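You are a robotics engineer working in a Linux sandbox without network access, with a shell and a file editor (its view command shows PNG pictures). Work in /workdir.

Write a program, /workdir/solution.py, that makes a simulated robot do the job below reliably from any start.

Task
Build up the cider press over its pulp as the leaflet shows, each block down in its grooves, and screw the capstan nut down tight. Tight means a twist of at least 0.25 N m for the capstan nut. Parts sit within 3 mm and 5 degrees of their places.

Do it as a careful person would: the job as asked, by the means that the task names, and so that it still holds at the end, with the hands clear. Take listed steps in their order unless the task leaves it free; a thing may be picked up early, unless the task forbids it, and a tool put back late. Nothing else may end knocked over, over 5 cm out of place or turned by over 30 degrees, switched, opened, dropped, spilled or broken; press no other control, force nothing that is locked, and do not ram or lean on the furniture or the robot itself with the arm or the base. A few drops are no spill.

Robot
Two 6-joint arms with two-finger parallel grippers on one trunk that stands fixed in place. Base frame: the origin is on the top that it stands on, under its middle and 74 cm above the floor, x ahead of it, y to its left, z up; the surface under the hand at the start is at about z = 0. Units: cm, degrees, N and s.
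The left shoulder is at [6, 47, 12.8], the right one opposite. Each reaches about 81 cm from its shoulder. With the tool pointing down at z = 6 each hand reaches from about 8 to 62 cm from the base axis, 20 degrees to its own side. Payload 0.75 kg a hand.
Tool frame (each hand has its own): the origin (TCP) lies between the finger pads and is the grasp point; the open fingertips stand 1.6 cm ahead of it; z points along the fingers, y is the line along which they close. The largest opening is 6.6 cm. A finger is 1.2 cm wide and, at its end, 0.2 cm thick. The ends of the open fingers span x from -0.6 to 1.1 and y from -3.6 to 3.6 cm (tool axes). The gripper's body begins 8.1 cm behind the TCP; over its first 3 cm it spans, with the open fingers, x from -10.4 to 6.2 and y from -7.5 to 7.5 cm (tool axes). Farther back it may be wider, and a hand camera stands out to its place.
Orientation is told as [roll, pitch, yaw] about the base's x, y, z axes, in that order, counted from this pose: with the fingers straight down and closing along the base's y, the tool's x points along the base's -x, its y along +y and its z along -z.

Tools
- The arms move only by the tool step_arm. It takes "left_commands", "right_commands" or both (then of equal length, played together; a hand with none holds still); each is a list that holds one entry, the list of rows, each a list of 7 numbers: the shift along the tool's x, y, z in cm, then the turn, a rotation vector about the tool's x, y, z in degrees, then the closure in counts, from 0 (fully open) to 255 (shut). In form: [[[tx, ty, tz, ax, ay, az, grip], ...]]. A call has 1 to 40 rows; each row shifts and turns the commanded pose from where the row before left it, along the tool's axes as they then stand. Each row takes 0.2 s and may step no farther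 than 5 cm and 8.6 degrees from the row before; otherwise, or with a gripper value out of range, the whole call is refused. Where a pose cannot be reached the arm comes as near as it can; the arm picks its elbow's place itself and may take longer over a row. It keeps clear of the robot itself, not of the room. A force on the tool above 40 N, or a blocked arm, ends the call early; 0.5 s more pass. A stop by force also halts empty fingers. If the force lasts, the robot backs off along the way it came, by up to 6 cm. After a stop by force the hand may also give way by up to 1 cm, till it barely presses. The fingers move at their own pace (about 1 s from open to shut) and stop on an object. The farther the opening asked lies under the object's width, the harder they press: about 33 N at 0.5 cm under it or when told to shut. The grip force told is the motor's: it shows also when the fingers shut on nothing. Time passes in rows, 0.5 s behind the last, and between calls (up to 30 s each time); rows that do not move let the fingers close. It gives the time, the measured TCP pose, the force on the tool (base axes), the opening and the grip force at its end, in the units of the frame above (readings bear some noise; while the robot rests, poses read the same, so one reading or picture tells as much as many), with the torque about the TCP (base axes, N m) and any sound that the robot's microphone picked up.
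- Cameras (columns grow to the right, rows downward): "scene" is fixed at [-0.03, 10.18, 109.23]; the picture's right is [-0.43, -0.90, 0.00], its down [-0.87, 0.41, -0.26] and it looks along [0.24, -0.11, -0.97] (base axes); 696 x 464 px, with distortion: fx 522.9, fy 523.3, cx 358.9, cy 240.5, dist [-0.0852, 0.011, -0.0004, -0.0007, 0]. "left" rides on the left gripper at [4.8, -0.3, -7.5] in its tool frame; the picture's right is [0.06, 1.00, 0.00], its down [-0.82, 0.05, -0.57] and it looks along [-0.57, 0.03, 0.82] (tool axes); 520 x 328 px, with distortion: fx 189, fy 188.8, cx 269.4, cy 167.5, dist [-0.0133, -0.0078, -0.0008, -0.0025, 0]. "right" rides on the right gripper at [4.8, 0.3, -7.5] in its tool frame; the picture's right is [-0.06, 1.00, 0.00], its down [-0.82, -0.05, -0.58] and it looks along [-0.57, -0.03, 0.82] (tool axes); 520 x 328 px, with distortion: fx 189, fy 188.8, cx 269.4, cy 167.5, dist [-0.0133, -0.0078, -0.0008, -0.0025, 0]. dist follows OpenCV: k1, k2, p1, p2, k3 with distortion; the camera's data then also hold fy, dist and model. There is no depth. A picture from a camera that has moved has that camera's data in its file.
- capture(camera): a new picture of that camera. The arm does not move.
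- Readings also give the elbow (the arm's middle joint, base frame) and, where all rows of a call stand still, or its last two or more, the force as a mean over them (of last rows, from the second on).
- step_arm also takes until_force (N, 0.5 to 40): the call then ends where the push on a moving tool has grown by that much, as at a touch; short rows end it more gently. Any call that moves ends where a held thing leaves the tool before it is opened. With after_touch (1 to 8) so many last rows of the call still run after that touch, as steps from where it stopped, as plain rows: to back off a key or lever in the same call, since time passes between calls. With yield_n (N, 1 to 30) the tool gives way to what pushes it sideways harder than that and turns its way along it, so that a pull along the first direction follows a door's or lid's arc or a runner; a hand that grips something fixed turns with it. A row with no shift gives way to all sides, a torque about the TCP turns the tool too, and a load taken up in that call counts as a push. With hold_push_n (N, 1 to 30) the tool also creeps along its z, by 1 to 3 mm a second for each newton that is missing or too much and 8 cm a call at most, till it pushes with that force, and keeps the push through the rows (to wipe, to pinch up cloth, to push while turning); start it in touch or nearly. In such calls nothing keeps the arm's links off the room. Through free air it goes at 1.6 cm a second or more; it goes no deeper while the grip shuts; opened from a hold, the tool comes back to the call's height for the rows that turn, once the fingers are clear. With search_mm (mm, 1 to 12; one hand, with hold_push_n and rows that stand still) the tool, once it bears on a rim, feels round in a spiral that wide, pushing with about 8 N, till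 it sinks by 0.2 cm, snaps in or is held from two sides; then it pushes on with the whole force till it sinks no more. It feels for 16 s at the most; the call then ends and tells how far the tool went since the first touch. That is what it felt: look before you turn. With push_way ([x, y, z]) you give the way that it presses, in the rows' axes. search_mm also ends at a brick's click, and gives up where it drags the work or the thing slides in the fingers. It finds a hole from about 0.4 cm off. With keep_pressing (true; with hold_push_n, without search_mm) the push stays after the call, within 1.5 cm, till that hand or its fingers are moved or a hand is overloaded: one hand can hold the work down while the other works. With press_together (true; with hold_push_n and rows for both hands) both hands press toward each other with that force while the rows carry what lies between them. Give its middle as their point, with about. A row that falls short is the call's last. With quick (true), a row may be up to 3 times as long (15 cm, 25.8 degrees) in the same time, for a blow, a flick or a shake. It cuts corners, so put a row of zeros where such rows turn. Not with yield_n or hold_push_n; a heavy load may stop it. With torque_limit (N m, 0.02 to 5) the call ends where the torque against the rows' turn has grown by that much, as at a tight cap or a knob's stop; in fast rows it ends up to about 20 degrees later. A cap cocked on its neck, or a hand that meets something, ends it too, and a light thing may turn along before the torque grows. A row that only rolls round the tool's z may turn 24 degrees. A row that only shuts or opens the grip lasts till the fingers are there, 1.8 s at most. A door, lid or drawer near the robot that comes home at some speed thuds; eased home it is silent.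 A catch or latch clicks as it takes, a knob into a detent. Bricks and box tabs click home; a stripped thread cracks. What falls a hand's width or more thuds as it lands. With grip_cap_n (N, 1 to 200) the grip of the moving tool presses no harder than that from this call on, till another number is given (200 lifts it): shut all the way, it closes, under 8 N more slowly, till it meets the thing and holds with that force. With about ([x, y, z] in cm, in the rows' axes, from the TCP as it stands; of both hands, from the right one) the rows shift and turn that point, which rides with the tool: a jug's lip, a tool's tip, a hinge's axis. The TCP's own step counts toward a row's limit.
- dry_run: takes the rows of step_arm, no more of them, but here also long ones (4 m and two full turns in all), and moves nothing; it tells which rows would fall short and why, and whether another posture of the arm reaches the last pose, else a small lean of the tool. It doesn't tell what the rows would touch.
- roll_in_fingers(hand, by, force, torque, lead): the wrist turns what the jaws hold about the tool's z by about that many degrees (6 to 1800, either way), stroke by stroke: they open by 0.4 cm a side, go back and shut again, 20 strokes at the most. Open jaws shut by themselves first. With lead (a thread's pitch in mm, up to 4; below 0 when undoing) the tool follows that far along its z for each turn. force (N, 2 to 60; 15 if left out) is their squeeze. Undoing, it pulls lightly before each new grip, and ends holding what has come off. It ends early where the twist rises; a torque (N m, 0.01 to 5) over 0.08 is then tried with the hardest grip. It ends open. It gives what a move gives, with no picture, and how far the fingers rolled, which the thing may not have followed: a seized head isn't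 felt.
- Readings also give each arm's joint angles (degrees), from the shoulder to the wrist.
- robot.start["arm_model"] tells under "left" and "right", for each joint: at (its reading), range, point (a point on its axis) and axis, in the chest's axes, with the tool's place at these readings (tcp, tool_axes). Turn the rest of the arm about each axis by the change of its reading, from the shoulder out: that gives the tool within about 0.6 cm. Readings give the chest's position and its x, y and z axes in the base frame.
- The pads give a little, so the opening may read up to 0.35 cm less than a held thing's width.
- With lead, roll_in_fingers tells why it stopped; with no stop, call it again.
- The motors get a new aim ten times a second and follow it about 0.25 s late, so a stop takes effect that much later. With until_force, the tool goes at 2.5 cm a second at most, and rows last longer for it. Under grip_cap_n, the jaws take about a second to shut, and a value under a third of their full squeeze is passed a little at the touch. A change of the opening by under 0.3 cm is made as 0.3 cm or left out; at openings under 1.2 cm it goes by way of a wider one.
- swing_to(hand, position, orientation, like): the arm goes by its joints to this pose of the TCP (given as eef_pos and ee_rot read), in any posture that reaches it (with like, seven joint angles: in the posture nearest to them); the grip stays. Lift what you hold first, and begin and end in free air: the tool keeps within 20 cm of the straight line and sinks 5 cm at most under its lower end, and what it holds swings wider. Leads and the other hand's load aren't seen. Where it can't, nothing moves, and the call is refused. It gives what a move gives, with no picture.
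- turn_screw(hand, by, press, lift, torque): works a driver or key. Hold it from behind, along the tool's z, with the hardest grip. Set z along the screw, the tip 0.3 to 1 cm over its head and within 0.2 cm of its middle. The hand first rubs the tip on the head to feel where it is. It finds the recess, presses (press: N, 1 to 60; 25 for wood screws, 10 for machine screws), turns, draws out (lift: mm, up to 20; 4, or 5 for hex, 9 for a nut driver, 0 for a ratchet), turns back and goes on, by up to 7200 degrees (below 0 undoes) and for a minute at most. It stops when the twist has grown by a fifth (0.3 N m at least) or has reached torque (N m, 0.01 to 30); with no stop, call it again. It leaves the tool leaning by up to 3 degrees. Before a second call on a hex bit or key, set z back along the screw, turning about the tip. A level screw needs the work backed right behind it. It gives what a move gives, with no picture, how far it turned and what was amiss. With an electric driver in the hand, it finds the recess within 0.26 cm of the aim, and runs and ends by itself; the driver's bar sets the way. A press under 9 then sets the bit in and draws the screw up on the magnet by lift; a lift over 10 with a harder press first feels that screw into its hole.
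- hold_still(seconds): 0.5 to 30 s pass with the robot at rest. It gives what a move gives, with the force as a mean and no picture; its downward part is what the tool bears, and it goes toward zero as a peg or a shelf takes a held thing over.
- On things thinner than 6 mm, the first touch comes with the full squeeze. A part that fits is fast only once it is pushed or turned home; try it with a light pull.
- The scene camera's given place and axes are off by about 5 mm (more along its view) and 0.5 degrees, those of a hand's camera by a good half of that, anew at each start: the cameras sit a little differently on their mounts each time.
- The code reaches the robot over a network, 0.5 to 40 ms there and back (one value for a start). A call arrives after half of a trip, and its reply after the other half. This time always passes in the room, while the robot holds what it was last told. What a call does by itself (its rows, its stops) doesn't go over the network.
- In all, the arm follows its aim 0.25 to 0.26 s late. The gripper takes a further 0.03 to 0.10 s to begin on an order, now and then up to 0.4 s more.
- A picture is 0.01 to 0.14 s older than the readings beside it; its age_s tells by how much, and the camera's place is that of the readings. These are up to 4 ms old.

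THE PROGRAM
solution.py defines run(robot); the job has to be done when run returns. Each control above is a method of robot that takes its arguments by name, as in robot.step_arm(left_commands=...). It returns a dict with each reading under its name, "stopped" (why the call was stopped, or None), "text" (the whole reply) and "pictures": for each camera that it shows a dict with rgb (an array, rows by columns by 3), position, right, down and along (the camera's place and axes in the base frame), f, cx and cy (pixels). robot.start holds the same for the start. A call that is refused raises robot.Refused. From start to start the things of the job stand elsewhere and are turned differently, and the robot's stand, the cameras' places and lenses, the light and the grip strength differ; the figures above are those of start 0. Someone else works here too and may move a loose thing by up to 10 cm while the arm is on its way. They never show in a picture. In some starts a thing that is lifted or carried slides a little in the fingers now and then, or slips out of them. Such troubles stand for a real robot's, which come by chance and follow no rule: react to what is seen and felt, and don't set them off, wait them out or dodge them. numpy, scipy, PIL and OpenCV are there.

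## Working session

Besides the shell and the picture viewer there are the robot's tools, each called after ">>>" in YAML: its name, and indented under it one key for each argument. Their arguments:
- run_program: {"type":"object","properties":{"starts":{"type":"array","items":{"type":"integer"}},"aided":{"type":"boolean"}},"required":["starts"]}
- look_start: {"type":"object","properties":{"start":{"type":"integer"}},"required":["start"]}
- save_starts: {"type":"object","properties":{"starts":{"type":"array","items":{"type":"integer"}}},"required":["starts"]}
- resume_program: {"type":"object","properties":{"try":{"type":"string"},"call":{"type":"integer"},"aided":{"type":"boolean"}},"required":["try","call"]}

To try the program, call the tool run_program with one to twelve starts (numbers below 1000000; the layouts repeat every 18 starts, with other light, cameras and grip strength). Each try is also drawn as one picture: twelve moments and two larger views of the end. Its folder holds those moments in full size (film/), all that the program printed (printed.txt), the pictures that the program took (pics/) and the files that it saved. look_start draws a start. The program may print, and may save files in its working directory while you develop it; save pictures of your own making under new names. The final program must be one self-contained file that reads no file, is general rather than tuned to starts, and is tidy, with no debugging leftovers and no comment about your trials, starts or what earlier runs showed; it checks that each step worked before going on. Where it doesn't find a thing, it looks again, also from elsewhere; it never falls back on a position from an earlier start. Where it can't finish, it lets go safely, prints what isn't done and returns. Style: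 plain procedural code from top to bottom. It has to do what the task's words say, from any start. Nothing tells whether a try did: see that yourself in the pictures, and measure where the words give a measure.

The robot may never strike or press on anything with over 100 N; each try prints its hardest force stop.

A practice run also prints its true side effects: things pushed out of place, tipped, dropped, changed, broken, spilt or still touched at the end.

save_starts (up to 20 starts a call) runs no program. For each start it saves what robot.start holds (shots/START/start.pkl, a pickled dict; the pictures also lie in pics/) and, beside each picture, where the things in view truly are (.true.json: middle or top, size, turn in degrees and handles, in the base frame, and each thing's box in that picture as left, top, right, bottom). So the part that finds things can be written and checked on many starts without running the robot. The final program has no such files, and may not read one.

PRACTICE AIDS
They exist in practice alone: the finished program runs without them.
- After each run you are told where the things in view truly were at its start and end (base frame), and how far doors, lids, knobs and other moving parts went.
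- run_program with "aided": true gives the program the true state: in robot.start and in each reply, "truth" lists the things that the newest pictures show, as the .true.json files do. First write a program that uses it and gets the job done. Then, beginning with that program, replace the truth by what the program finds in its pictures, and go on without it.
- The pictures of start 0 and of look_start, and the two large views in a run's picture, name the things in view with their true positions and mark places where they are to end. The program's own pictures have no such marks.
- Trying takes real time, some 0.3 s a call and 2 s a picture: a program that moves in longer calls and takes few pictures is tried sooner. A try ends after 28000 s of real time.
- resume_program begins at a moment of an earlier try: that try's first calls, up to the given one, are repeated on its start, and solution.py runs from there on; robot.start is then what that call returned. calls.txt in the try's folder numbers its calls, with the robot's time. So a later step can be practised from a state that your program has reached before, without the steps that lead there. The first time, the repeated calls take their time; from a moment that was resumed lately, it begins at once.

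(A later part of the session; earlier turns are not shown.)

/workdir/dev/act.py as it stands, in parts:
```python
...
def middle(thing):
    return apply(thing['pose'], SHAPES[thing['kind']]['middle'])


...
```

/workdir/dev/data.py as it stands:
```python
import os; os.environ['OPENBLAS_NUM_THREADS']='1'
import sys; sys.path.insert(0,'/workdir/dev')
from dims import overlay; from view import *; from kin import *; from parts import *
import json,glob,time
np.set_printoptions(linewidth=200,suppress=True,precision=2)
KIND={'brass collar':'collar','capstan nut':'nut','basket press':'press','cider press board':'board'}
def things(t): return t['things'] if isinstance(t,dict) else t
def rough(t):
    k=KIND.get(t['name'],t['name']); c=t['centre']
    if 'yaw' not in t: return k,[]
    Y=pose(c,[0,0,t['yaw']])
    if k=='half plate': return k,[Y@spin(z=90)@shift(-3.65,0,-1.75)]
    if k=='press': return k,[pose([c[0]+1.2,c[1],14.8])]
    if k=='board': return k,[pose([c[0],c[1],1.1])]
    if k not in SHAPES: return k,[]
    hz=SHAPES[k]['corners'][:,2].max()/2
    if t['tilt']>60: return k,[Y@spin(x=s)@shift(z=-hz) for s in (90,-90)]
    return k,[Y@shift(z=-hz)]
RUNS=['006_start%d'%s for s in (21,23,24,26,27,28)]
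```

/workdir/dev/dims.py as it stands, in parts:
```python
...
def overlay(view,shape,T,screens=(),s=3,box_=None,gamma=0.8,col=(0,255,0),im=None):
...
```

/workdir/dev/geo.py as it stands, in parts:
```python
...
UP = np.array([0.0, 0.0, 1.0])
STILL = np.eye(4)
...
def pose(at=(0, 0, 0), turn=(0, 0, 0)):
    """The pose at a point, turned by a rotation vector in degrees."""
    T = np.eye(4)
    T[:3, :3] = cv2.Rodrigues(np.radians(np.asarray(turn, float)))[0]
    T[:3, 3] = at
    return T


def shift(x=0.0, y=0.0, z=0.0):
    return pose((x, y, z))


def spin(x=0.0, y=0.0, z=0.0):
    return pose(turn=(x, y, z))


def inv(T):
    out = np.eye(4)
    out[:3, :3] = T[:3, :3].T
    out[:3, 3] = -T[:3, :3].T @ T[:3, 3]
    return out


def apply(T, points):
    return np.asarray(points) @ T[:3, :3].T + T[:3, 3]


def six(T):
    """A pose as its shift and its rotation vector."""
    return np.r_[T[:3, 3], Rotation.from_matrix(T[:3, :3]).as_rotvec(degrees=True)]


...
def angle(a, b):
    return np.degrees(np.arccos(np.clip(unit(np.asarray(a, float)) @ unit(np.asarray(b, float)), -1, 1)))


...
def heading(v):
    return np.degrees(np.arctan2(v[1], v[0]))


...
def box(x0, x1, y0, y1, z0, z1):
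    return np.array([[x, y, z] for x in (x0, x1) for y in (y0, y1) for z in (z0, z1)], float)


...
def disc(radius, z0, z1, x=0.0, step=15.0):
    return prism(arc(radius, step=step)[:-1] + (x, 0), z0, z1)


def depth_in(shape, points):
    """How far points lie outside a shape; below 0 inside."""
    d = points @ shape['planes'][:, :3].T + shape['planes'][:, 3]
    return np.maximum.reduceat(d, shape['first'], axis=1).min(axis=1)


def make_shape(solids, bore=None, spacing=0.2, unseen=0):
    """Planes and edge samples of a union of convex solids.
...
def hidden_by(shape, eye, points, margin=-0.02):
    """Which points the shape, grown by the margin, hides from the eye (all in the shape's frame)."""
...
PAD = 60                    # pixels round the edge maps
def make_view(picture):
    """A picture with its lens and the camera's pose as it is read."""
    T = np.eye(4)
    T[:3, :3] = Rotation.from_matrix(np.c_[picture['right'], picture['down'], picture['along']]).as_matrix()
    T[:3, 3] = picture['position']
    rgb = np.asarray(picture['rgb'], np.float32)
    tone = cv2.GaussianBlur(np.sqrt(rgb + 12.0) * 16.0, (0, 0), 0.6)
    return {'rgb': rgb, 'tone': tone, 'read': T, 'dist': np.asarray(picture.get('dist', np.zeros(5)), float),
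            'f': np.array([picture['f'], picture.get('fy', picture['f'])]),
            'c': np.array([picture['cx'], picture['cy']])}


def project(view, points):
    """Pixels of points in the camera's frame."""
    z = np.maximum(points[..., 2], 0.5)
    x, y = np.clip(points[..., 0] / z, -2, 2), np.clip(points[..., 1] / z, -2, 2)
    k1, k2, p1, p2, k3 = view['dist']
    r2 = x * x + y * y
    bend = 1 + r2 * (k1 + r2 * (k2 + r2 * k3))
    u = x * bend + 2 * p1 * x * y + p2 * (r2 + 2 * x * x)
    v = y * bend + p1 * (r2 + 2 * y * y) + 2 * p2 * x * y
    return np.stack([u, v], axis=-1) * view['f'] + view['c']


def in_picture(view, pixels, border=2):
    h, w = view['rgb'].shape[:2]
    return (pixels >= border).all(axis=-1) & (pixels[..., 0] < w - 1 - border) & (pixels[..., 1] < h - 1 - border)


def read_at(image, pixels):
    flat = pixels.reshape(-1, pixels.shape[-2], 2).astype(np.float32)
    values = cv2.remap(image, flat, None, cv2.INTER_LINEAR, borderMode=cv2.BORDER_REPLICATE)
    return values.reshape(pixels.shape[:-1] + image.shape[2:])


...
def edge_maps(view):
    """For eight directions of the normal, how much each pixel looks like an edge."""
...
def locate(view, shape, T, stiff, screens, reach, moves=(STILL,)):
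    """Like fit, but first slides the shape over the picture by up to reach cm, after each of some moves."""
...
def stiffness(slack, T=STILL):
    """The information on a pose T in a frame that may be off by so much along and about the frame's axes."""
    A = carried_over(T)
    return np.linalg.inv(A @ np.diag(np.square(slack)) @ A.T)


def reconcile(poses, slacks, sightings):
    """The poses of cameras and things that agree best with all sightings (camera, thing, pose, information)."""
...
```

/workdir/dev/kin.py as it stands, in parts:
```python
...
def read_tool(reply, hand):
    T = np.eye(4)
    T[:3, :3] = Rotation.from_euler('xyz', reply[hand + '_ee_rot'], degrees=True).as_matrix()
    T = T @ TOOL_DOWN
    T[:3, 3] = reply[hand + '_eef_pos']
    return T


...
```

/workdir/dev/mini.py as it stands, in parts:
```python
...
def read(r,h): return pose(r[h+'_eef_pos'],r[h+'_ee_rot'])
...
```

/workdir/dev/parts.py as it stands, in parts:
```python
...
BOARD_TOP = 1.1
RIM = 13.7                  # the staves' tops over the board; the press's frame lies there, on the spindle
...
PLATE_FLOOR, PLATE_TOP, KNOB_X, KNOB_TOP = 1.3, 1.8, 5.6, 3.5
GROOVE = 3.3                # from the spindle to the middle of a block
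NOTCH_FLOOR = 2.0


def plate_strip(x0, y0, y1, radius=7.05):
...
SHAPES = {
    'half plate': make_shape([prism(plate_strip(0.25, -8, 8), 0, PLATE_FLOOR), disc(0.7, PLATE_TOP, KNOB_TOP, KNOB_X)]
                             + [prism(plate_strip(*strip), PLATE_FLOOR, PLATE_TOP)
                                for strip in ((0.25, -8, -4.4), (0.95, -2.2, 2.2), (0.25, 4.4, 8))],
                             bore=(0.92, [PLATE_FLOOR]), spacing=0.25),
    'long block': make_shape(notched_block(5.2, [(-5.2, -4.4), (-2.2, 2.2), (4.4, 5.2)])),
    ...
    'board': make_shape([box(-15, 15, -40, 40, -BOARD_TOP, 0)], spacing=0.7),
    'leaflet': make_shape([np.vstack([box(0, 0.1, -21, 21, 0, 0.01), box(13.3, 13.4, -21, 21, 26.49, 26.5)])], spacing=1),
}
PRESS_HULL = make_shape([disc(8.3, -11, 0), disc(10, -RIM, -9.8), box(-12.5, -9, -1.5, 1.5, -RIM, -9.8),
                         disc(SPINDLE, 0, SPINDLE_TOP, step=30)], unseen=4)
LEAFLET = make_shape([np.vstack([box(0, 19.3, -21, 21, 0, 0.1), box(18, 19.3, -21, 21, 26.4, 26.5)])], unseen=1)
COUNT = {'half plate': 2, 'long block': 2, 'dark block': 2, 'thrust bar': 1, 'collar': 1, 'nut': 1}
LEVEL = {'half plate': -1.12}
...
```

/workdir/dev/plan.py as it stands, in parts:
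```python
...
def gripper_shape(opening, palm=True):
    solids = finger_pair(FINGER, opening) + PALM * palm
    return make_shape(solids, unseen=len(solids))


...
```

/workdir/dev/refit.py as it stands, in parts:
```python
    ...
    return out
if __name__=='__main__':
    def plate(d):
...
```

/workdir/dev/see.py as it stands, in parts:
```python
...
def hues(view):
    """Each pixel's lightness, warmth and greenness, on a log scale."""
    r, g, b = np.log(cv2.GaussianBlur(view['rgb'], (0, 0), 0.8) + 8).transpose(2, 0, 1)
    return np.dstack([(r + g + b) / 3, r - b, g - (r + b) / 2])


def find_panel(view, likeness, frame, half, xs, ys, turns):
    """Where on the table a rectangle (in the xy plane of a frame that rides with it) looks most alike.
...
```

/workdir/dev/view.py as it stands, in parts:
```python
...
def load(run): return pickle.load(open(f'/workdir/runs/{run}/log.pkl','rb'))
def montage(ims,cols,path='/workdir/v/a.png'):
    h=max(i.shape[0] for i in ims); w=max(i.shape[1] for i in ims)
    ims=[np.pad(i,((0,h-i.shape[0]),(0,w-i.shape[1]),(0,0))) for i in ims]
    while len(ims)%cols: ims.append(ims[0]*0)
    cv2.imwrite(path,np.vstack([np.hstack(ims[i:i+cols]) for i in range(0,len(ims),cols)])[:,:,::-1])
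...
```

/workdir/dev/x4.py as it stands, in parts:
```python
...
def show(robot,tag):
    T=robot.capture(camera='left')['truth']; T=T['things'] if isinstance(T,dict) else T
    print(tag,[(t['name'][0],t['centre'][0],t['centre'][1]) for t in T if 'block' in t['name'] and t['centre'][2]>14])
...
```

View /workdir/v/a.png

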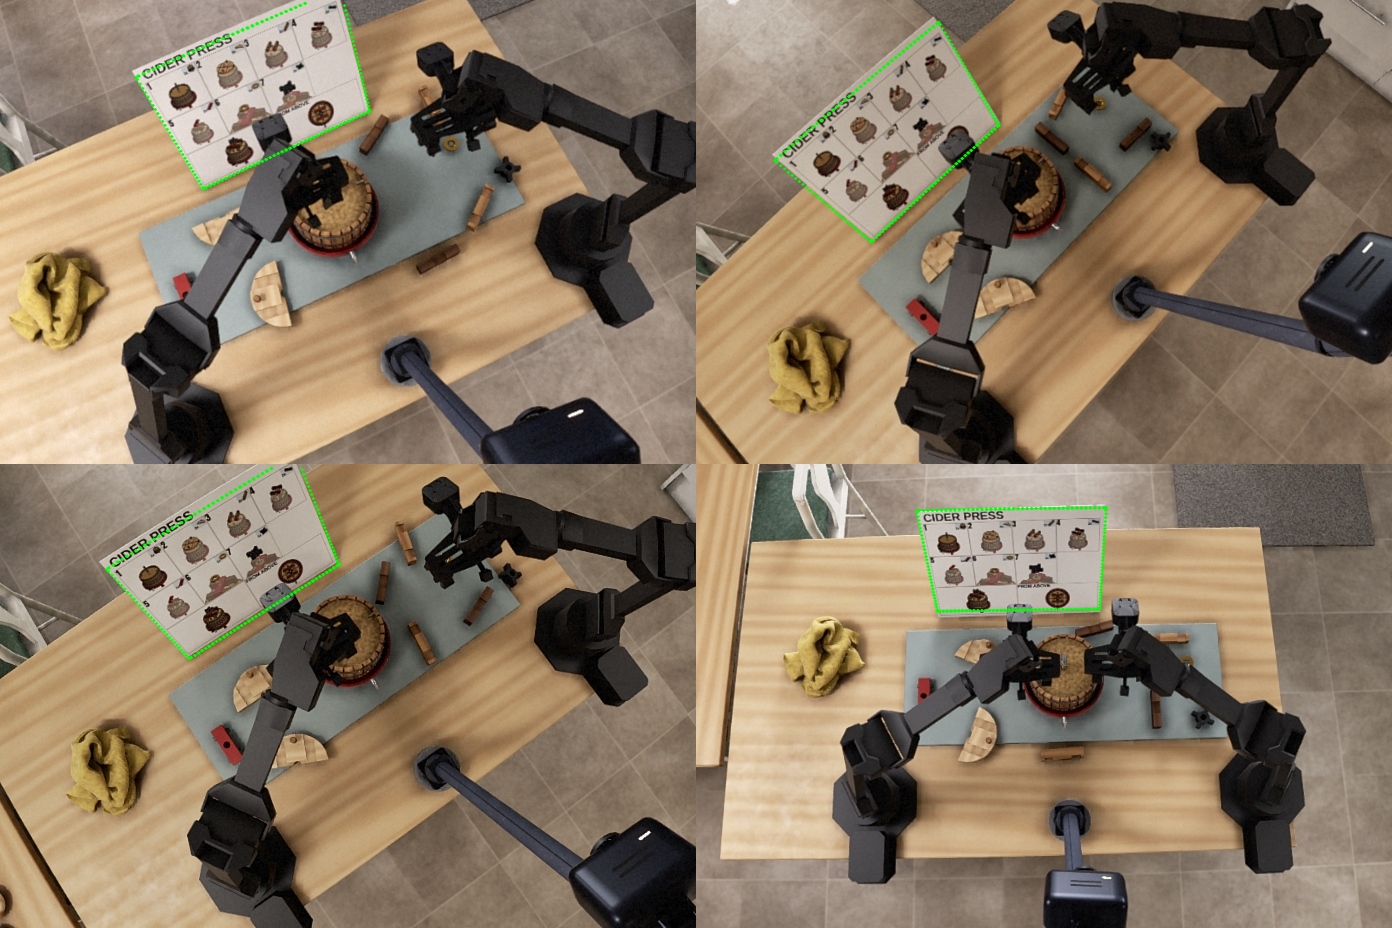

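```bash
cd /workdir/dev; export OPENBLAS_NUM_THREADS=1; python3 - <<'E'
s=open('parts.py').read()
s=s.replace("""make_shape([np.vstack([box(0, 0.1, -21, 21, 0, 0.01), box(13.3, 13.4, -21, 21, 26.49, 26.5)])], spacing=1),""",
"""make_shape([apply(SHEET, box(-14.9, 14.9, -21, 21, -0.1, 0))], spacing=1),""")
s=s.replace("""NOTCH_FLOOR = 2.0
""","""NOTCH_FLOOR = 2.0
SHEET = spin(y=-62) @ shift(x=14.9)     # the middle of the leaflet, seen from the middle of its foot
""")
s=s.replace("box(18, 19.3, -21, 21, 26.4, 26.5)","box(13.9, 19.3, -21, 21, 26.4, 26.5)")
open('parts.py','w').write(s)
E
cat >> see.py <<'E'


def find_stand(view):
    """The poses of the board, the press and the leaflet in the scene's picture, or None; mends the camera's pose."""
    light, warm = view['hues'][..., 0], view['hues'][..., 1]
    board, contrast = find_panel(view, (1 - warm) * (light > 4), shift(z=BOARD_TOP), (15, 40),
                                 np.arange(15, 60, 1.5), np.arange(-30, 30, 1.5), range(-45, 46, 3))
    board, to_camera = board @ shift(z=BOARD_TOP), inv(view['pose'])
    found = locate(view, SHAPES['board'], to_camera @ board, stiffness([1.5, 1.5, 0.7, 0.5, 0.5, 2]), [], 2.5)
    poses = [view['pose'], board, board @ shift(z=RIM)]
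    press = locate(view, SHAPES['press'], found[0] @ shift(z=RIM), stiffness([3, 3, 0.2, 0.5, 0.5, 0.3]), [], 8)
    print('%.2f %.2f %.2f'%(contrast, found[1], press[1]),end=' ')
    sightings = [(0, 1, found[0], found[3]), (0, 2, press[0], press[3]), (1, 2, shift(z=RIM), stiffness([3, 3] + [0.01] * 4))]
    standing = (9, 9, 0.01, 0.01, 0.01, 9)
    view['pose'], board, press = reconcile(poses, [[0.6] * 6, standing, standing], sightings)
    white = light - 0.7 * warm
    leaflet, contrast = find_panel(view, white, SHEET, (14.9, 21), np.arange(35, 75), np.arange(-40, 40), range(-30, 31, 4))
    found = locate(view, SHAPES['leaflet'], inv(view['pose']) @ leaflet, stiffness([1, 1, 0.1, 0.2, 0.2, 2]), [], 1.5)
    print('%.2f %.2f'%(contrast, found[1]),end=' ')
    return board, press, view['pose'] @ found[0]
E
cat > t29.py <<'E'
from data import *
from see import *
S=[(n,pickle.load(open(f'/workdir/shots/{n}/start.pkl','rb'))['pictures']['scene'],things(json.load(open(f'/workdir/shots/{n}/pics/000_scene.true.json')))) for n in range(18)]
for run in RUNS:
    L=load(run); l=[l for l in L if l['hand']=='scene'][-1]; S.append((run[-2:],l['pic'],things(L[0]['truth'])))
for n,p,T in S:
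    v=make_view(p); v['pose']=v['read']; v['hues']=hues(v); t0=time.time(); print(n,end=' ')
    B,P,F=find_stand(v)
    tp=[rough(t)[1][0] for t in T if t['name']=='basket press']; lf=[pose([*t['centre'][:2],0],[0,0,t['yaw']+90])@shift(-9.65) for t in T if 'leaf' in t['name']]
    print(six(inv(tp[0])@P)[[0,1,5]] if tp else six(P), six(inv(B)@P)[:2], six(inv(lf[0])@F)[[0,1,5]] if lf else six(F)[[0,1,5]],'%.1fs'%(time.time()-t0))
E
python3 t29.py | cut -c1-260
```

```text
0 0.44 0.52 0.42 1.60 0.11 [-0.35  0.44  0.07] [ 0.17 -0.2 ] [  5.78   3.27 -28.13] 3.2s
1 0.50 0.56 0.27 0.74 0.10 [ 0.33 -0.22  0.1 ] [-0.04 -0.02] [20.36  8.49  5.81] 2.8s
2 0.52 0.64 0.42 1.09 0.12 [-0.21  0.83 -0.11] [ 0.02 -0.26] [-11.72 -27.45 -28.32] 2.8s
3 0.41 0.62 0.43 1.64 0.10 [-0.8   0.33  0.81] [0.15 0.03] [12.32  7.05 -1.59] 2.8s
4 0.39 0.53 0.43 1.96 0.24 [0.58 0.68 0.04] [ 0.14 -0.25] [  2.43   2.43 -11.4 ] 2.7s
5 0.47 0.49 0.49 0.95 0.13 [ 0.63 -0.57  0.1 ] [0.14 7.21] [43.87 36.07 30.69] 2.8s
6 0.50 0.46 0.31 1.74 0.11 [0.98 0.63 0.21] [-0.03 -4.93] [-9.82 33.7  19.72] 2.8s
7 0.35 0.44 0.26 1.67 0.12 [-0.17  2.64 -0.1 ] [ 0.08 -8.44] [ 16.81   8.76 -31.69] 2.8s
8 0.54 0.63 0.51 0.72 0.26 [ 0.51 -0.02 -0.02] [-0.04 -0.16] [ 51.28 -21.63 -13.52] 2.9s
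9 0.41 0.55 0.57 1.95 0.34 [ 0.36 -0.28  0.35] [0.07 0.07] [  2.1  -12.27   6.81] 3.0s
10 0.40 0.44 0.48 1.60 0.17 [-0.15  0.51  0.36] [ 0.08 -0.09] [19.38  1.16 19.68] 2.9s
11 0.38 0.52 0.34 0.95 0.12 [ 0.32 -1.07 -0.15] [-0.05  0.24] [ 1.05 27.36 29.65] 2.8s
12 0.34 0.51 0.43 0.99 0.23 [0.16 0.11 0.27] [0.06 0.06] [-8.19 23.73 29.22] 2.8s
13 0.36 0.38 0.17 1.98 0.45 [-5.43 13.97  0.05] [-6.    2.74] [ 0.92 -1.45  2.91] 2.8s
14 0.45 0.63 0.35 0.95 0.18 [ 0.67  0.19 -0.04] [-0.06 -0.13] [ -2.26 -13.58 -26.41] 2.8s
15 0.39 0.13 0.16 0.80 0.19 [26.55 -8.18 41.44] [ 7.94 -4.73] [ 0.64 -5.85 -7.94] 2.8s
16 0.42 0.57 0.54 1.95 0.25 [-0.33  0.25  0.77] [0.11 0.01] [ 1.28  1.74 -8.88] 2.7s
17 0.36 0.57 0.35 0.74 0.19 [ 0.49  0.14 -0.01] [ 0.04 -0.08] [  6.83 -10.78  28.75] 2.8s
21 0.57 0.72 0.59 1.61 0.11 [ 0.66  0.1  -0.07] [ 0.02 -0.07] [15.88 -5.46  9.99] 2.8s
23 0.65 0.72 0.57 0.79 0.11 [ 0.18  0.13 -0.18] [-0.03 -0.15] [55.82 39.79 29.96] 2.7s
24 0.38 0.59 0.53 0.47 0.49 [ 1.66  0.31 -0.47] [0.05 0.07] [2.6  0.76 0.43] 2.7s
26 0.52 0.65 0.53 1.01 0.09 [-0.08  0.07 -0.24] [ 0.03 -0.14] [14.47 14.68 -3.76] 2.8s
27 0.57 0.71 0.60 1.04 0.18 [-0.69  0.12  0.15] [ 0.12 -0.09] [ 20.85  -4.56 -28.52] 2.8s
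28 0.56 0.68 0.64 1.64 0.13 [ 0.41 -0.18 -0.38] [ 0.04 -0.03] [ 14.   -25.37  24.93] 2.8s
```

```bash
cd /workdir/dev; export OPENBLAS_NUM_THREADS=1; cat > t9.py <<'E'
from data import *
from see import *
from plan import gripper_shape
def surface(shape,n=300):
    rng=np.random.default_rng(0); lo,hi=shape['corners'].min(0),shape['corners'].max(0)
    p=rng.uniform(lo,hi,(20000,3)); d=depth_in(shape,p); return p[(d<0)&(depth_in(shape,p+[0,0,.2])>0)&(depth_in(shape,p*[1.1,1.3,1])<0)][:n]
rows={}; labels=[]
rng=np.random.default_rng(0)
for run in RUNS:
    L=load(run); T=things(L[0]['truth']); B=[rough(t)[1][0] for t in T if t['name']=='cider press board'][0]; refs=[]
    for i,l in enumerate(L):
        if l['tag'] in('start','finger','other','press'): continue
        v=make_view(l['pic']); C=inv(v['read']); H=hues(v)
        g=apply(B,np.array([[x,y,0] for x in np.arange(-13,14,1.) for y in np.arange(-38,39,1.) if np.hypot(x,y)>12])); P=apply(C,g); px=project(v,P); ok=in_picture(v,px)&(P[:,2]>3)
        if l['hand']!='scene': ok&=px[:,1]<170
        if ok.sum()<10: continue
        f=read_at(H,px[ok][None])[0]; f=f[f[:,0]>3.8]
        if len(f)<10: print('no board',run,i); continue
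        ref=np.median(f[f[:,1]<np.percentile(f[:,1],50)],0); rows.setdefault('ref',[]).append(ref); refs.append('%s%.1f/%.2f'%(l['hand'][0],*ref[:2]))
        g=apply(B,np.array([[x,y,-1.1] for x in np.arange(-24,19,1.) for y in np.arange(-38,39,1.) if abs(x)>16.5])); P=apply(C,g); px=project(v,P); ok=in_picture(v,px)&(P[:,2]>3)
        if l['hand']!='scene': ok&=px[:,1]<125
        if ok.sum()>40: rows.setdefault('table',[]).append(np.median(read_at(H,px[ok][None])[0],0)-ref)
        for t in ([l['thing']] if l['hand']!='scene' else things(l['truth'])):
            k,Ws=rough(t)
            if k in('press','board','leaflet') or not Ws: continue
            best=max((locate(v,SHAPES[k],C@W,stiffness([.7,.7,.5,8,8,3]),[],2.5,[spin(x=a) for a in (0,-12,12)]) for W in Ws),key=lambda r:r[1])
            labels.append((run,i,k,best[0],best[1]))
            px=project(v,apply(best[0],surface(SHAPES[k]))); px=px[in_picture(v,px)]
            if best[1]>.42: rows.setdefault(k+('S' if l['hand']=='scene' else 'H'),[]).append(np.r_[np.median(read_at(H,px[None])[0],0)-ref,best[1]])
    print(*refs)
for k in sorted(rows): r=np.array(rows[k]); print(k.ljust(12),len(r),'p5',np.percentile(r,5,0),'med',np.median(r,0),'p95',np.percentile(r,95,0))
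pickle.dump(labels,open('labels.pkl','wb'))
E
python3 t9.py | cut -c1-260
```

```text
s4.8/0.05 l5.1/0.10 l4.9/0.10 l4.9/0.10 r4.7/0.12 r4.8/0.10 r4.8/0.10 r4.7/0.11 r4.8/0.09 r4.8/0.09
s4.6/-0.06 l4.6/0.04 l4.7/0.03 l4.7/0.02 r4.7/-0.01 r4.8/-0.01 r4.7/0.01 r4.7/-0.00 r4.7/-0.01 r4.6/-0.00
s4.9/-0.11 l5.1/-0.13 l5.0/-0.14 l5.0/-0.13 r5.0/-0.22 r5.0/-0.22 r4.9/-0.22 r5.0/-0.23 r4.9/-0.23 r5.0/-0.22
s4.9/-0.01 l5.1/0.09 l5.1/0.09 l5.1/0.09 r5.0/-0.01 r5.2/-0.01 r5.1/-0.02 r4.7/0.01 r5.1/-0.02 r5.1/-0.03
s4.8/-0.06 l5.1/-0.11 l4.8/-0.10 l4.9/-0.10 r4.8/-0.08 r4.9/-0.10 r4.9/-0.10 r4.5/-0.09 r4.9/-0.10 r4.9/-0.11
s5.0/-0.11 l5.1/-0.05 l5.1/-0.05 l5.1/-0.06 r5.1/-0.13 r5.1/-0.13 r5.0/-0.13 r4.9/-0.12 r4.9/-0.13 r5.1/-0.13
collarH      6 p5 [-1.04  1.07  0.22  0.67] med [-0.58  1.29  0.24  0.72] p95 [-0.18  1.52  0.31  0.8 ]
collarS      5 p5 [-1.04  0.93  0.14  0.69] med [-0.89  1.08  0.17  0.73] p95 [-0.69  1.18  0.21  0.76]
dark blockH  11 p5 [-1.23  0.62 -0.1   0.54] med [-0.87  0.8  -0.09  0.75] p95 [-0.54  0.94 -0.07  0.79]
dark blockS  12 p5 [-1.42  0.47 -0.09  0.55] med [-0.97  0.85 -0.08  0.7 ] p95 [-0.61  0.99 -0.06  0.84]
half plateH  12 p5 [-0.08  0.51  0.    0.61] med [0.02 0.57 0.02 0.7 ] p95 [0.16 0.64 0.03 0.76]
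half plateS  12 p5 [-0.23  0.51 -0.    0.53] med [0.   0.62 0.   0.67] p95 [0.15 0.7  0.01 0.78]
long blockH  12 p5 [-0.45  0.78 -0.03  0.64] med [-0.33  0.86 -0.01  0.76] p95 [-0.26  0.97  0.    0.81]
long blockS  10 p5 [-0.68  0.86 -0.01  0.62] med [-0.48  0.91 -0.    0.67] p95 [-0.27  1.01  0.01  0.76]
nutH         6 p5 [-1.62  0.04 -0.07  0.46] med [-1.28  0.06 -0.06  0.64] p95 [-1.05  0.13 -0.06  0.69]
nutS         6 p5 [-1.67  0.04 -0.06  0.46] med [-1.56  0.07 -0.06  0.63] p95 [-0.54  0.09 -0.04  0.71]
ref          60 p5 [ 4.64 -0.22  0.02] med [ 4.92 -0.05  0.05] p95 [5.12 0.1  0.08]
table        58 p5 [-0.55 -0.01 -0.03] med [-0.01  0.53  0.  ] p95 [0.11 0.69 0.02]
thrust barH  6 p5 [-0.96  1.39 -0.67  0.69] med [-0.84  1.46 -0.66  0.79] p95 [-0.75  1.52 -0.63  0.87]
thrust barS  6 p5 [-1.02  1.16 -0.66  0.72] med [-0.9   1.3  -0.6   0.75] p95 [-0.77  1.49 -0.55  0.81]
```

```bash
cd /workdir/dev; export OPENBLAS_NUM_THREADS=1; python3 - <<'E'
s=open('geo.py').read()
s=s.replace("    r2 = x * x + y * y\n","    r2 = np.minimum(x * x + y * y, 3.3)\n")
s=s.replace("""    return {'rgb': rgb, 'tone': tone, 'read': T, 'dist': np.asarray(picture.get('dist', np.zeros(5)), float),
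            'f': np.array([picture['f'], picture.get('fy', picture['f'])]),
            'c': np.array([picture['cx'], picture['cy']])}""","""    return {'rgb': rgb, 'tone': tone, 'read': T, 'pose': T, 'dist': np.asarray(picture.get('dist', np.zeros(5)), float),
            'f': np.array([picture['f'], picture.get('fy', picture['f'])]),
            'c': np.array([picture['cx'], picture['cy']])}""")
open('geo.py','w').write(s)
s=open('parts.py').read()
s=s.replace("COUNT = {","""MAST = make_shape([disc(4.8, 0, 5, step=45), disc(2.6, 5, 70, step=45)], unseen=2)
ARM_BASE = make_shape([disc(10.5, 0, 2.5, step=45), disc(6.5, 2.5, 10, step=45)], unseen=2)
COUNT = {""")
open('parts.py','w').write(s)
E
cat > see.py <<'E'
from parts import *

# ---------------------------------------------------------------- finding things in a picture

CELL = 0.25                 # cm to a pixel of a picture redrawn as if seen from straight above
# a part's lightness, warmth and greenness beside the board's, and how much they vary
HUES = {'half plate': ((0.0, 0.6, 0.01), (0.3, 0.14, 0.05)), 'long block': ((-0.4, 0.88, -0.01), (0.3, 0.15, 0.05)),
        'dark block': ((-0.92, 0.8, -0.085), (0.4, 0.22, 0.05)), 'thrust bar': ((-0.87, 1.35, -0.6), (0.5, 0.35, 0.2)),
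        'collar': ((-0.7, 1.15, 0.2), (0.55, 0.35, 0.09)), 'nut': ((-1.35, 0.06, -0.06), (0.6, 0.2, 0.07)),
        'leaflet': ((0.45, 0.13, -0.04), (0.25, 0.12, 0.06))}
ROLLS = {'long block': (0, 90, -90, 180), 'dark block': (0, 90, -90, 180), 'thrust bar': (0, 90)}   # how a part may lie
SYMMETRY = {'half plate': 360, 'collar': 7.5, 'nut': 90}
FOUND = 0.36                # the least score of a part that counts as found


def hues(view):
    """Each pixel's lightness, warmth and greenness, on a log scale."""
    if 'hues' not in view:
        r, g, b = np.log(cv2.GaussianBlur(view['rgb'], (0, 0), 0.8) + 8).transpose(2, 0, 1)
        view['hues'] = np.dstack([(r + g + b) / 3, r - b, g - (r + b) / 2])
    return view['hues']


def likeness(values, kind, tint):
    usual, spread = HUES[kind]
    return np.float32(1 / (1 + np.sum(((values - tint - usual) / spread) ** 2, axis=-1) / 6) ** 2)


def in_sight(view, points, screens=()):
    """The pixels of points in the base frame, and which of them are in the picture and behind no screen."""
    seen = apply(inv(view['pose']), points)
    pixels = project(view, seen)
    clear = in_picture(view, pixels) & (seen[..., 2] > 3)
    for shape, S, margin in screens:
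        clear[clear] = ~hidden_by(shape, inv(S)[:3, 3], apply(inv(S), seen[clear]), margin)
    return pixels, clear


def board_tint(view, board, otherwise=None):
    """The board's hue in a picture, by which the light and the camera's colour cast are told."""
    pixels, clear = in_sight(view, apply(board, [(x, y, 0) for x in range(-13, 14) for y in range(-38, 39) if np.hypot(x, y) > 11]))
    values = read_at(hues(view), pixels[None])[0]
    values = values[clear & (values[:, 0] > 4.1) & (values[:, 1] < 0.35)]
    return np.median(values, axis=0) if len(values) > 100 else otherwise


def find_panel(view, alike, frame, half, xs, ys, turns):
    """The pose on the table at which a rectangle, in a frame that rides with it, stands out most in a map."""
    ring = np.array([(a, b) for a in np.linspace(-1, 1, 9) for b in np.linspace(-1, 1, 9) if 1 in (abs(a), abs(b))])
    marks = apply(frame, np.c_[np.vstack([ring * (np.array(half) - 1.3), ring * (np.array(half) + 1.3)]), np.zeros(64)])
    places, choices = np.array([(x, y, 0) for x in xs for y in ys]), []
    for turn in turns:
        pixels, clear = in_sight(view, apply(spin(z=turn), marks) + places[:, None])
        score = np.where(clear, read_at(alike, pixels), 0.5) @ np.repeat([1, -1], 32)
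        choices.append((score.max(), pose(places[score.argmax()], (0, 0, turn))))
    return max(choices, key=lambda choice: choice[0])[1]


def find_stand(view):
    """The poses of the board, the press and the leaflet in the scene's picture, or None where one does not show."""
    light, warm = hues(view)[..., 0], hues(view)[..., 1]
    board = find_panel(view, (1 - warm) * (light > 4), shift(z=BOARD_TOP), (15, 40), np.arange(18, 56, 1.5),
                       np.arange(-30, 30, 1.5), range(-45, 46, 3)) @ shift(z=BOARD_TOP)
    flat = locate(view, SHAPES['board'], inv(view['pose']) @ board, stiffness([1.5, 1.5, 0.7, 0.5, 0.5, 2]), [], 2.5)
    tub = locate(view, SHAPES['press'], flat[0] @ shift(z=RIM), stiffness([3, 3, 0.2, 0.5, 0.5, 0.3]), [], 8)
    sightings = [(0, 1, flat[0], flat[3]), (0, 2, tub[0], tub[3]), (1, 2, shift(z=RIM), stiffness([3, 3] + [0.01] * 4))]
    standing = (9, 9, 0.01, 0.01, 0.01, 9)
    view['pose'], board, press = reconcile([view['pose'], board, board @ shift(z=RIM)], [[0.6] * 6, standing, standing], sightings)
    tint = board_tint(view, board)
    if tint is None or min(flat[1], tub[1]) < 0.4:
        return None
    leaflet = find_panel(view, likeness(hues(view), 'leaflet', tint), SHEET, (14.9, 21), range(35, 75), range(-40, 40), range(-32, 33, 4))
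    sheet = locate(view, SHAPES['leaflet'], inv(view['pose']) @ leaflet, stiffness([1, 1, 0.1, 0.2, 0.2, 2]), [], 1.5)
    print('%.2f %.2f %.2f'%(flat[1],tub[1],sheet[1]),end=' ')
    return (board, press, view['pose'] @ sheet[0]) if sheet[1] > 0.25 else None


def ground_at(board, point):
    return BOARD_TOP * (np.abs(apply(inv(board), point)[:2]) < (15, 40)).all()


def lying(kind, roll):
    """A part rolled about its length, with its middle over the origin and its foot on the ground."""
    R = spin(x=roll) @ shift(*-SHAPES[kind]['middle'])
    return shift(z=-apply(R, SHAPES[kind]['corners'])[:, 2].min()) @ R


def core(kind):
    """Points spread through the inside of a part."""
    shape = SHAPES[kind]
    if 'core' not in shape:
        points = np.random.default_rng(0).uniform(shape['low'], shape['high'], (1500, 3))
        shape['core'] = points[(depth_in(shape, points) < -0.25) & (np.hypot(*points[:, :2].T) > (COUNT[kind] == 1))][:40]
    return shape['core']


def from_above(view, centre, half, height, screens):
    """A picture redrawn on a level plane: the points of the plane, their hues and edge maps, and which of them show."""
    xs, ys = (c + np.arange(-h, h, CELL) for c, h in zip(centre, half))
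    points = np.dstack([*np.meshgrid(xs, ys), np.full((len(ys), len(xs)), height)])
    pixels = in_sight(view, points)[0]
    clear = cv2.resize(np.float32(in_sight(view, points[1::4, 1::4], screens)[1]), (len(xs), len(ys))) > 0.6
    maps = edge_maps({'tone': read_at(view['tone'], pixels)})
    maps[:, PAD:-PAD, PAD:-PAD][:, ~clear] = 0.15
    return points, read_at(hues(view), pixels), maps, clear


def spot(plane, kind, tint):
    """The likeliest places of a kind on a plane, by the outline and hue of its top: (score, point, heading)."""
    points, values, maps, clear = plane
    alike = np.pad(np.where(clear, likeness(values, kind, tint), np.float32(0.25)), PAD)
    shape, (rows, columns), best, turns = SHAPES[kind], clear.shape, np.zeros(clear.shape), np.zeros(clear.shape)
    top = PLATE_TOP if kind == 'half plate' else shape['high'][2]
    outline = np.flatnonzero((np.abs(shape['points'][:, 2] - top + 0.2) < 0.45) & (np.abs(shape['along'][:, 2]) < 0.1))
    outline = np.random.default_rng(0).permutation(outline)[:70]
    for turn in np.arange(0, SYMMETRY.get(kind, 180), 7.5):
        T = spin(z=turn) @ lying(kind, 0)
        along = shape['along'][outline] @ T[:3, :3].T
        bins = np.round(np.arctan2(along[:, 0], -along[:, 1]) * 8 / np.pi).astype(int) % 8
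        rim, inside = (np.round(apply(T, marks) / CELL).astype(int) + PAD for marks in (shape['points'][outline], core(kind)))
        score = (sum(maps[k, y:y + rows, x:x + columns] for k, (x, y, _) in zip(bins, rim)) / len(rim)
                 * np.sqrt(sum(alike[y:y + rows, x:x + columns] for x, y, _ in inside) / len(inside)))
        turns[score > best], best = turn, np.maximum(score, best)
    tops = np.argwhere((best == cv2.dilate(best, np.ones((21, 21)))) & (best > 0.12) & clear)
    return sorted(((best[y, x], points[y, x], turns[y, x]) for y, x in tops), key=lambda one: -one[0])[:COUNT[kind] + 2]


def examine(view, kind, at, turn, tint, screens):
    """The part that best explains the picture round a point on the ground, however it lies there, with its score."""
    choices = []
    for roll in ROLLS.get(kind, (0,)):
        T = inv(view['pose']) @ pose(at, (0, 0, turn)) @ lying(kind, roll)
        stiff = stiffness((0.8, 0.8, 0.5, 9, 6, 6), lying(kind, roll))
        tilts = [inv(lying(kind, roll)) @ spin(*tilt) @ lying(kind, roll) for tilt in ((0, 0), (-14, 0), (14, 0), (0, -9), (0, 9))]
        T, share, count, _ = locate(view, SHAPES[kind], T, stiff, screens, 1.2, tilts)
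        pixels, clear = in_sight(view, apply(view['pose'] @ T, core(kind)), screens)
        alike = np.where(clear, likeness(read_at(hues(view), pixels[None])[0], kind, tint), 0.1)
        choices.append((share * np.sqrt(alike.mean()) * (count > 30) - 0.02 * (roll != 0), view['pose'] @ T))
    score, T = max(choices, key=lambda choice: choice[0])
    return {'kind': kind, 'pose': T, 'placed': False, 'score': score}


def find_parts(view, kinds, board, centre, half, tint, screens):
    """The loose parts of some kinds that a picture may show on a patch of the table."""
    planes = [from_above(view, centre, half, height, screens) for height in (2.4, 3.3)]
    eye, found = view['pose'][:3, 3], []
    for kind in kinds:
        top = PLATE_TOP if kind == 'half plate' else SHAPES[kind]['high'][2]
        for s, point, turn in spot(planes[int(top > 2)], kind, tint):
            ground = ground_at(board, point) + 0.6 * (top < 1.5)
            at = eye + (point - eye) * (ground + top - eye[2]) / (point[2] - eye[2]) - top * UP
            found.append(dict(examine(view, kind, at, turn, tint, screens),s=s))
    return found
E
cat > t30.py <<'E'
from rl import *
from see import *
def fixtures(P,F): return [(PRESS_HULL,P),(LEAFLET,F),(MAST,STILL),(ARM_BASE,shift(6,47)),(ARM_BASE,shift(6,-47))]
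def report(found,T):
    tr=[(rough(t)[0],np.array(t['centre']),t) for t in T if rough(t)[0] in LEVEL]; out=[]
    for f in sorted(found,key=lambda f:(f['kind'],-f['score'])):
        m=middle(f); d=min([(np.linalg.norm((c-m)[:2]),t['tilt']) for k,c,t in tr if k==f['kind']],default=(99,0))
        if d[0]<2.5: out.append('%s %.2f/%.2f(%.1f,%d:%d)'%(f['kind'][:2],f['s'],f['score'],d[0],d[1],angle(f['pose'][:3,2],UP)))
        elif f['score']>.2: out.append('!%s %.2f/%.2f@%d,%d'%(f['kind'][:2],f['s'],f['score'],*m[:2]))
    return ' '.join(out)
if __name__=='__main__':
  for run in RUNS:
    L=load(run); l=[l for l in L if l['hand']=='scene'][-1]; v=make_view(l['pic']); t0=time.time()
    B,P,F=find_stand(v); print(six(F)[[0,1,5]])
    sc=[(s,inv(v['pose'])@T,0) for s,T in fixtures(P,F)]
    found=find_parts(v,list(LEVEL),B,B[:2,3],(27,50),board_tint(v,B),sc)
    print(run,report(found,things(l['truth'])),'%.1fs'%(time.time()-t0))
E
python3 t30.py
```

```text
0.72 0.59 0.55 [53.53 11.54  0.26]
006_start21 co 0.60/0.72(0.6,0:3) !co 0.14/0.22@17,-4 da 0.41/0.66(0.6,0:178) da 0.41/0.56(0.6,0:177) !da 0.32/0.36@44,-26 !da 0.28/0.35@18,1 ha 0.45/0.62(0.6,0:4) ha 0.37/0.55(0.8,0:0) !ha 0.26/0.21@40,15 lo 0.43/0.61(0.6,0:2) lo 0.35/0.50(0.7,90:176) !lo 0.26/0.31@48,-9 nu 0.30/0.64(0.6,0:2) th 0.72/0.74(0.8,0:9) !th 0.20/0.24@48,-7 !th 0.19/0.20@45,-26 8.4s
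0.72 0.57 0.46 [55.66  5.84  3.12]
006_start23 co 0.55/0.71(0.1,0:5) da 0.39/0.73(0.2,90:88) da 0.33/0.45(0.3,0:79) !da 0.28/0.37@17,-33 !da 0.20/0.30@36,-37 ha 0.41/0.70(0.4,0:3) ha 0.34/0.54(0.3,0:0) lo 0.41/0.58(0.3,0:95) lo 0.31/0.51(0.1,0:2) !lo 0.27/0.23@17,-8 !lo 0.28/0.21@18,-3 nu 0.31/0.59(0.1,0:1) th 0.69/0.75(0.5,0:3) !th 0.19/0.26@25,-43 !th 0.19/0.23@17,-33 8.3s
0.59 0.53 0.67 [56.72  5.4  -2.53]
006_start24 co 0.48/0.64(1.5,0:0) !co 0.14/0.22@17,16 da 0.44/0.62(1.3,0:2) da 0.32/0.47(1.3,0:177) !da 0.24/0.32@23,-14 !da 0.29/0.25@29,-40 !ha 0.29/0.26@16,-28 !ha 0.31/0.22@19,-43 !lo 0.25/0.28@40,-41 !lo 0.27/0.25@29,-40 !lo 0.26/0.23@36,-40 nu 0.30/0.43(1.6,8:4) !nu 0.22/0.27@22,-12 !nu 0.25/0.22@18,-20 th 0.55/0.67(2.2,0:1) !th 0.18/0.21@25,-37 8.1s
0.65 0.53 0.38 [54.1   6.92  0.02]
006_start26 co 0.56/0.65(0.3,0:3) !co 0.15/0.23@49,-24 da 0.33/0.55(0.3,0:177) da 0.31/0.54(0.4,13:169) !da 0.27/0.31@26,-24 !da 0.23/0.26@47,-27 ha 0.36/0.60(0.3,7:7) ha 0.34/0.57(0.2,0:1) lo 0.44/0.57(0.3,0:177) lo 0.38/0.51(0.2,0:5) !lo 0.24/0.20@17,-13 nu 0.29/0.56(0.5,26:17) th 0.73/0.71(0.4,0:6) 8.8s
0.71 0.60 0.44 [53.87  1.63  1.57]
006_start27 co 0.51/0.69(0.7,0:4) !co 0.15/0.22@16,-7 da 0.40/0.56(0.7,90:90) da 0.31/0.53(0.7,10:176) !da 0.31/0.46@35,-22 !da 0.27/0.28@15,-2 ha 0.41/0.66(0.8,0:3) ha 0.32/0.61(0.9,0:1) lo 0.44/0.69(0.7,0:179) lo 0.37/0.55(0.7,90:97) lo 0.37/0.47(1.0,90:99) nu 0.35/0.61(0.8,0:1) th 0.73/0.80(0.9,0:3) !th 0.23/0.25@51,-12 !th 0.19/0.22@35,-22 10.6s
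0.68 0.64 0.46 [ 53.75 -11.57  -0.1 ]
006_start28 co 0.58/0.63(0.5,0:5) !co 0.17/0.21@40,-28 da 0.59/0.76(0.3,0:178) da 0.30/0.46(0.4,0:179) !da 0.30/0.41@43,-28 !da 0.20/0.30@19,-21 ha 0.39/0.60(0.6,0:1) ha 0.34/0.57(0.7,11:10) lo 0.37/0.64(0.3,0:1) lo 0.42/0.62(0.3,0:2) !lo 0.23/0.35@50,-26 !lo 0.25/0.34@24,-32 nu 0.38/0.48(0.4,26:0) th 0.73/0.70(0.7,0:8) !th 0.21/0.20@24,-32 8.6s
```

```bash
cd /workdir/dev; export OPENBLAS_NUM_THREADS=1; cat > t31.py <<'E'
from t30 import *
ims=[]
for run in RUNS:
    L=load(run); T0=things(L[0]['truth']); B=[rough(t)[1][0] for t in T0 if t['name']=='cider press board'][0]
    for l in L:
        if 'block' not in l['tag']: continue
        v=make_view(l['pic']); X=read_tool(l['state'],l['hand']); kind=l['tag']; t=l['thing']
        sc=[(gripper_shape(6.8,False),inv(v['pose'])@X,0.3),(PRESS_HULL,inv(v['pose'])@B@shift(z=RIM),0)]
        tint=board_tint(v,B,np.array([4.9,-.05,.05]))
        found=find_parts(v,[kind],B,t['centre'][:2],(13,13),tint,sc)
        f=max(found,key=lambda f:f['score'],default=None)
        if f is None: print(run,kind,'NONE'); continue
        m=middle(f); at=m*(1,1,0)+UP*apply(f['pose'],SHAPES[kind]['corners'])[:,2].min(); turn=heading(f['pose'][:3,0]); out=[]; fits=[]
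        for roll in ROLLS[kind]:
            T=inv(v['pose'])@pose(at,(0,0,turn))@lying(kind,roll); stiff=stiffness((.8,.8,.5,9,6,6),lying(kind,roll))
            tilts=[inv(lying(kind,roll))@spin(*tilt)@lying(kind,roll) for tilt in ((0,0),(-14,0),(14,0),(0,-9),(0,9))]
            T,share,count,_=locate(v,SHAPES[kind],T,stiff,sc,1.2,tilts); out.append('%.2f*%d=%d(%d)'%(share,count,(share-.35)*count,angle((v['pose']@T)[:3,2],UP))); fits.append(((share-.35)*count,T))
        print(run[-2:],kind[:2],'tilt',t['tilt'],'d%.0f'%np.linalg.norm(m-v['pose'][:3,3]),'%.2f/%.2f'%(f['s'],f['score']),(m-t['centre']).round(1),*out)
        im=overlay(v,SHAPES[kind],max(fits,key=lambda f:f[0])[1],sc,s=2); ims.append(im[:260,:260])
montage(ims,6)
E
python3 t31.py
```

```text
21 lo tilt 90 d23 0.34/0.46 [ 0.1 -0.5 -0.2] 0.42*231=16(2) 0.40*243=11(85) 0.60*241=59(90) 0.59*166=39(179)
21 lo tilt 0 d18 0.50/0.61 [-0.2 -0.2 -0.2] 0.73*229=86(0) 0.54*265=49(91) 0.43*233=18(87) 0.74*160=62(179)
21 da tilt 0 d19 0.54/0.69 [ 0.2 -0.4 -0.3] 0.76*186=75(1) 0.47*175=20(88) 0.49*194=26(89) 0.79*152=66(178)
21 da tilt 0 d23 0.47/0.65 [-0.2 -0.5 -0.2] 0.72*187=68(1) 0.49*233=33(91) 0.48*178=22(91) 0.74*154=60(178)
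23 lo tilt 0 d17 0.37/0.55 [ 0.6 -1.6 -0.2] 0.69*266=91(3) 0.46*213=23(88) 0.31*252=-10(89) 0.67*111=35(172)
23 lo tilt 0 d17 0.41/0.62 [-0.1 -0.9  0.3] 0.75*226=90(4) 0.44*288=26(90) 0.50*265=40(88) 0.73*160=61(175)
23 da tilt 90 d16 0.29/0.51 [-0.4 -1.  -0.1] 0.31*251=-9(11) 0.63*175=49(87) 0.52*194=32(92) 0.39*219=8(177)
23 da tilt 0 d23 0.48/0.64 [ 0.  -1.5  0.1] 0.72*187=69(3) 0.52*198=32(92) 0.56*210=44(87) 0.71*154=55(176)
24 lo tilt 0 d24 0.49/0.71 [1.2 0.5 0.1] 0.82*229=106(3) 0.53*265=47(93) 0.57*265=57(92) 0.71*160=57(177)
24 lo tilt 12 d23 0.42/0.62 [ 0.8 -0.7 -0.4] 0.70*300=106(9) 0.49*265=37(90) 0.37*203=3(90) 0.62*237=64(178)
24 da tilt 0 d18 0.42/0.61 [ 0.2 -0.9 -0.5] 0.77*184=76(3) 0.48*177=22(89) 0.40*182=9(89) 0.77*152=63(176)
24 da tilt 0 d23 0.49/0.70 [ 0.8 -0.4 -0. ] 0.75*187=74(2) 0.47*175=21(91) 0.49*182=26(88) 0.76*152=62(177)
26 lo tilt 0 d16 0.45/0.69 [-0.1 -0.1 -0.7] 0.81*230=104(0) 0.57*265=57(92) 0.47*203=24(91) 0.75*160=64(179)
26 lo tilt 0 d24 0.43/0.61 [-0.   0.3 -0.6] 0.78*226=96(2) 0.54*237=46(88) 0.52*265=44(92) 0.79*160=70(177)
26 da tilt 13 d16 0.41/0.56 [-0.1  0.2 -0.7] 0.73*250=95(10) 0.36*246=1(86) 0.46*175=18(89) 0.63*220=61(169)
26 da tilt 0 d24 0.37/0.56 [ 0.1 -0.2 -0.6] 0.76*186=77(1) 0.50*177=26(90) 0.51*177=28(91) 0.76*152=62(178)
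27 lo tilt 90 d22 0.32/0.32 [ 0.4 -2.8  0.2] 0.36*197=1(1) 0.41*187=11(88) 0.44*133=12(89) 0.44*110=10(179)
27 lo tilt 0 d16 0.47/0.68 [-0.6 -0.6 -0.2] 0.79*299=130(2) 0.49*243=34(89) 0.58*263=61(90) 0.77*237=98(177)
27 da tilt 10 d18 0.44/0.66 [-0.5 -0.4 -0.2] 0.75*150=59(6) 0.53*233=40(91) 0.43*178=14(92) 0.71*152=55(177)
27 da tilt 90 d23 0.39/0.51 [0.1 0.6 0.4] 0.30*251=-12(3) 0.51*180=28(88) 0.49*249=35(88) 0.32*219=-7(176)
28 lo tilt 0 d17 0.53/0.68 [-0.3 -0.  -0.1] 0.79*226=99(0) 0.48*203=25(88) 0.46*203=22(94) 0.75*160=64(179)
28 lo tilt 0 d17 0.43/0.70 [-0.2  0.1 -0.1] 0.78*228=98(0) 0.45*203=21(92) 0.54*265=50(92) 0.78*160=68(179)
28 da tilt 0 d17 0.53/0.69 [-0.2 -0.   0.1] 0.80*186=83(0) 0.55*142=29(91) 0.51*144=23(89) 0.79*152=67(179)
28 da tilt 0 d23 0.41/0.56 [-0.3  0.1 -0.2] 0.78*186=80(1) 0.52*182=30(88) 0.49*180=25(88) 0.79*152=67(178)
```

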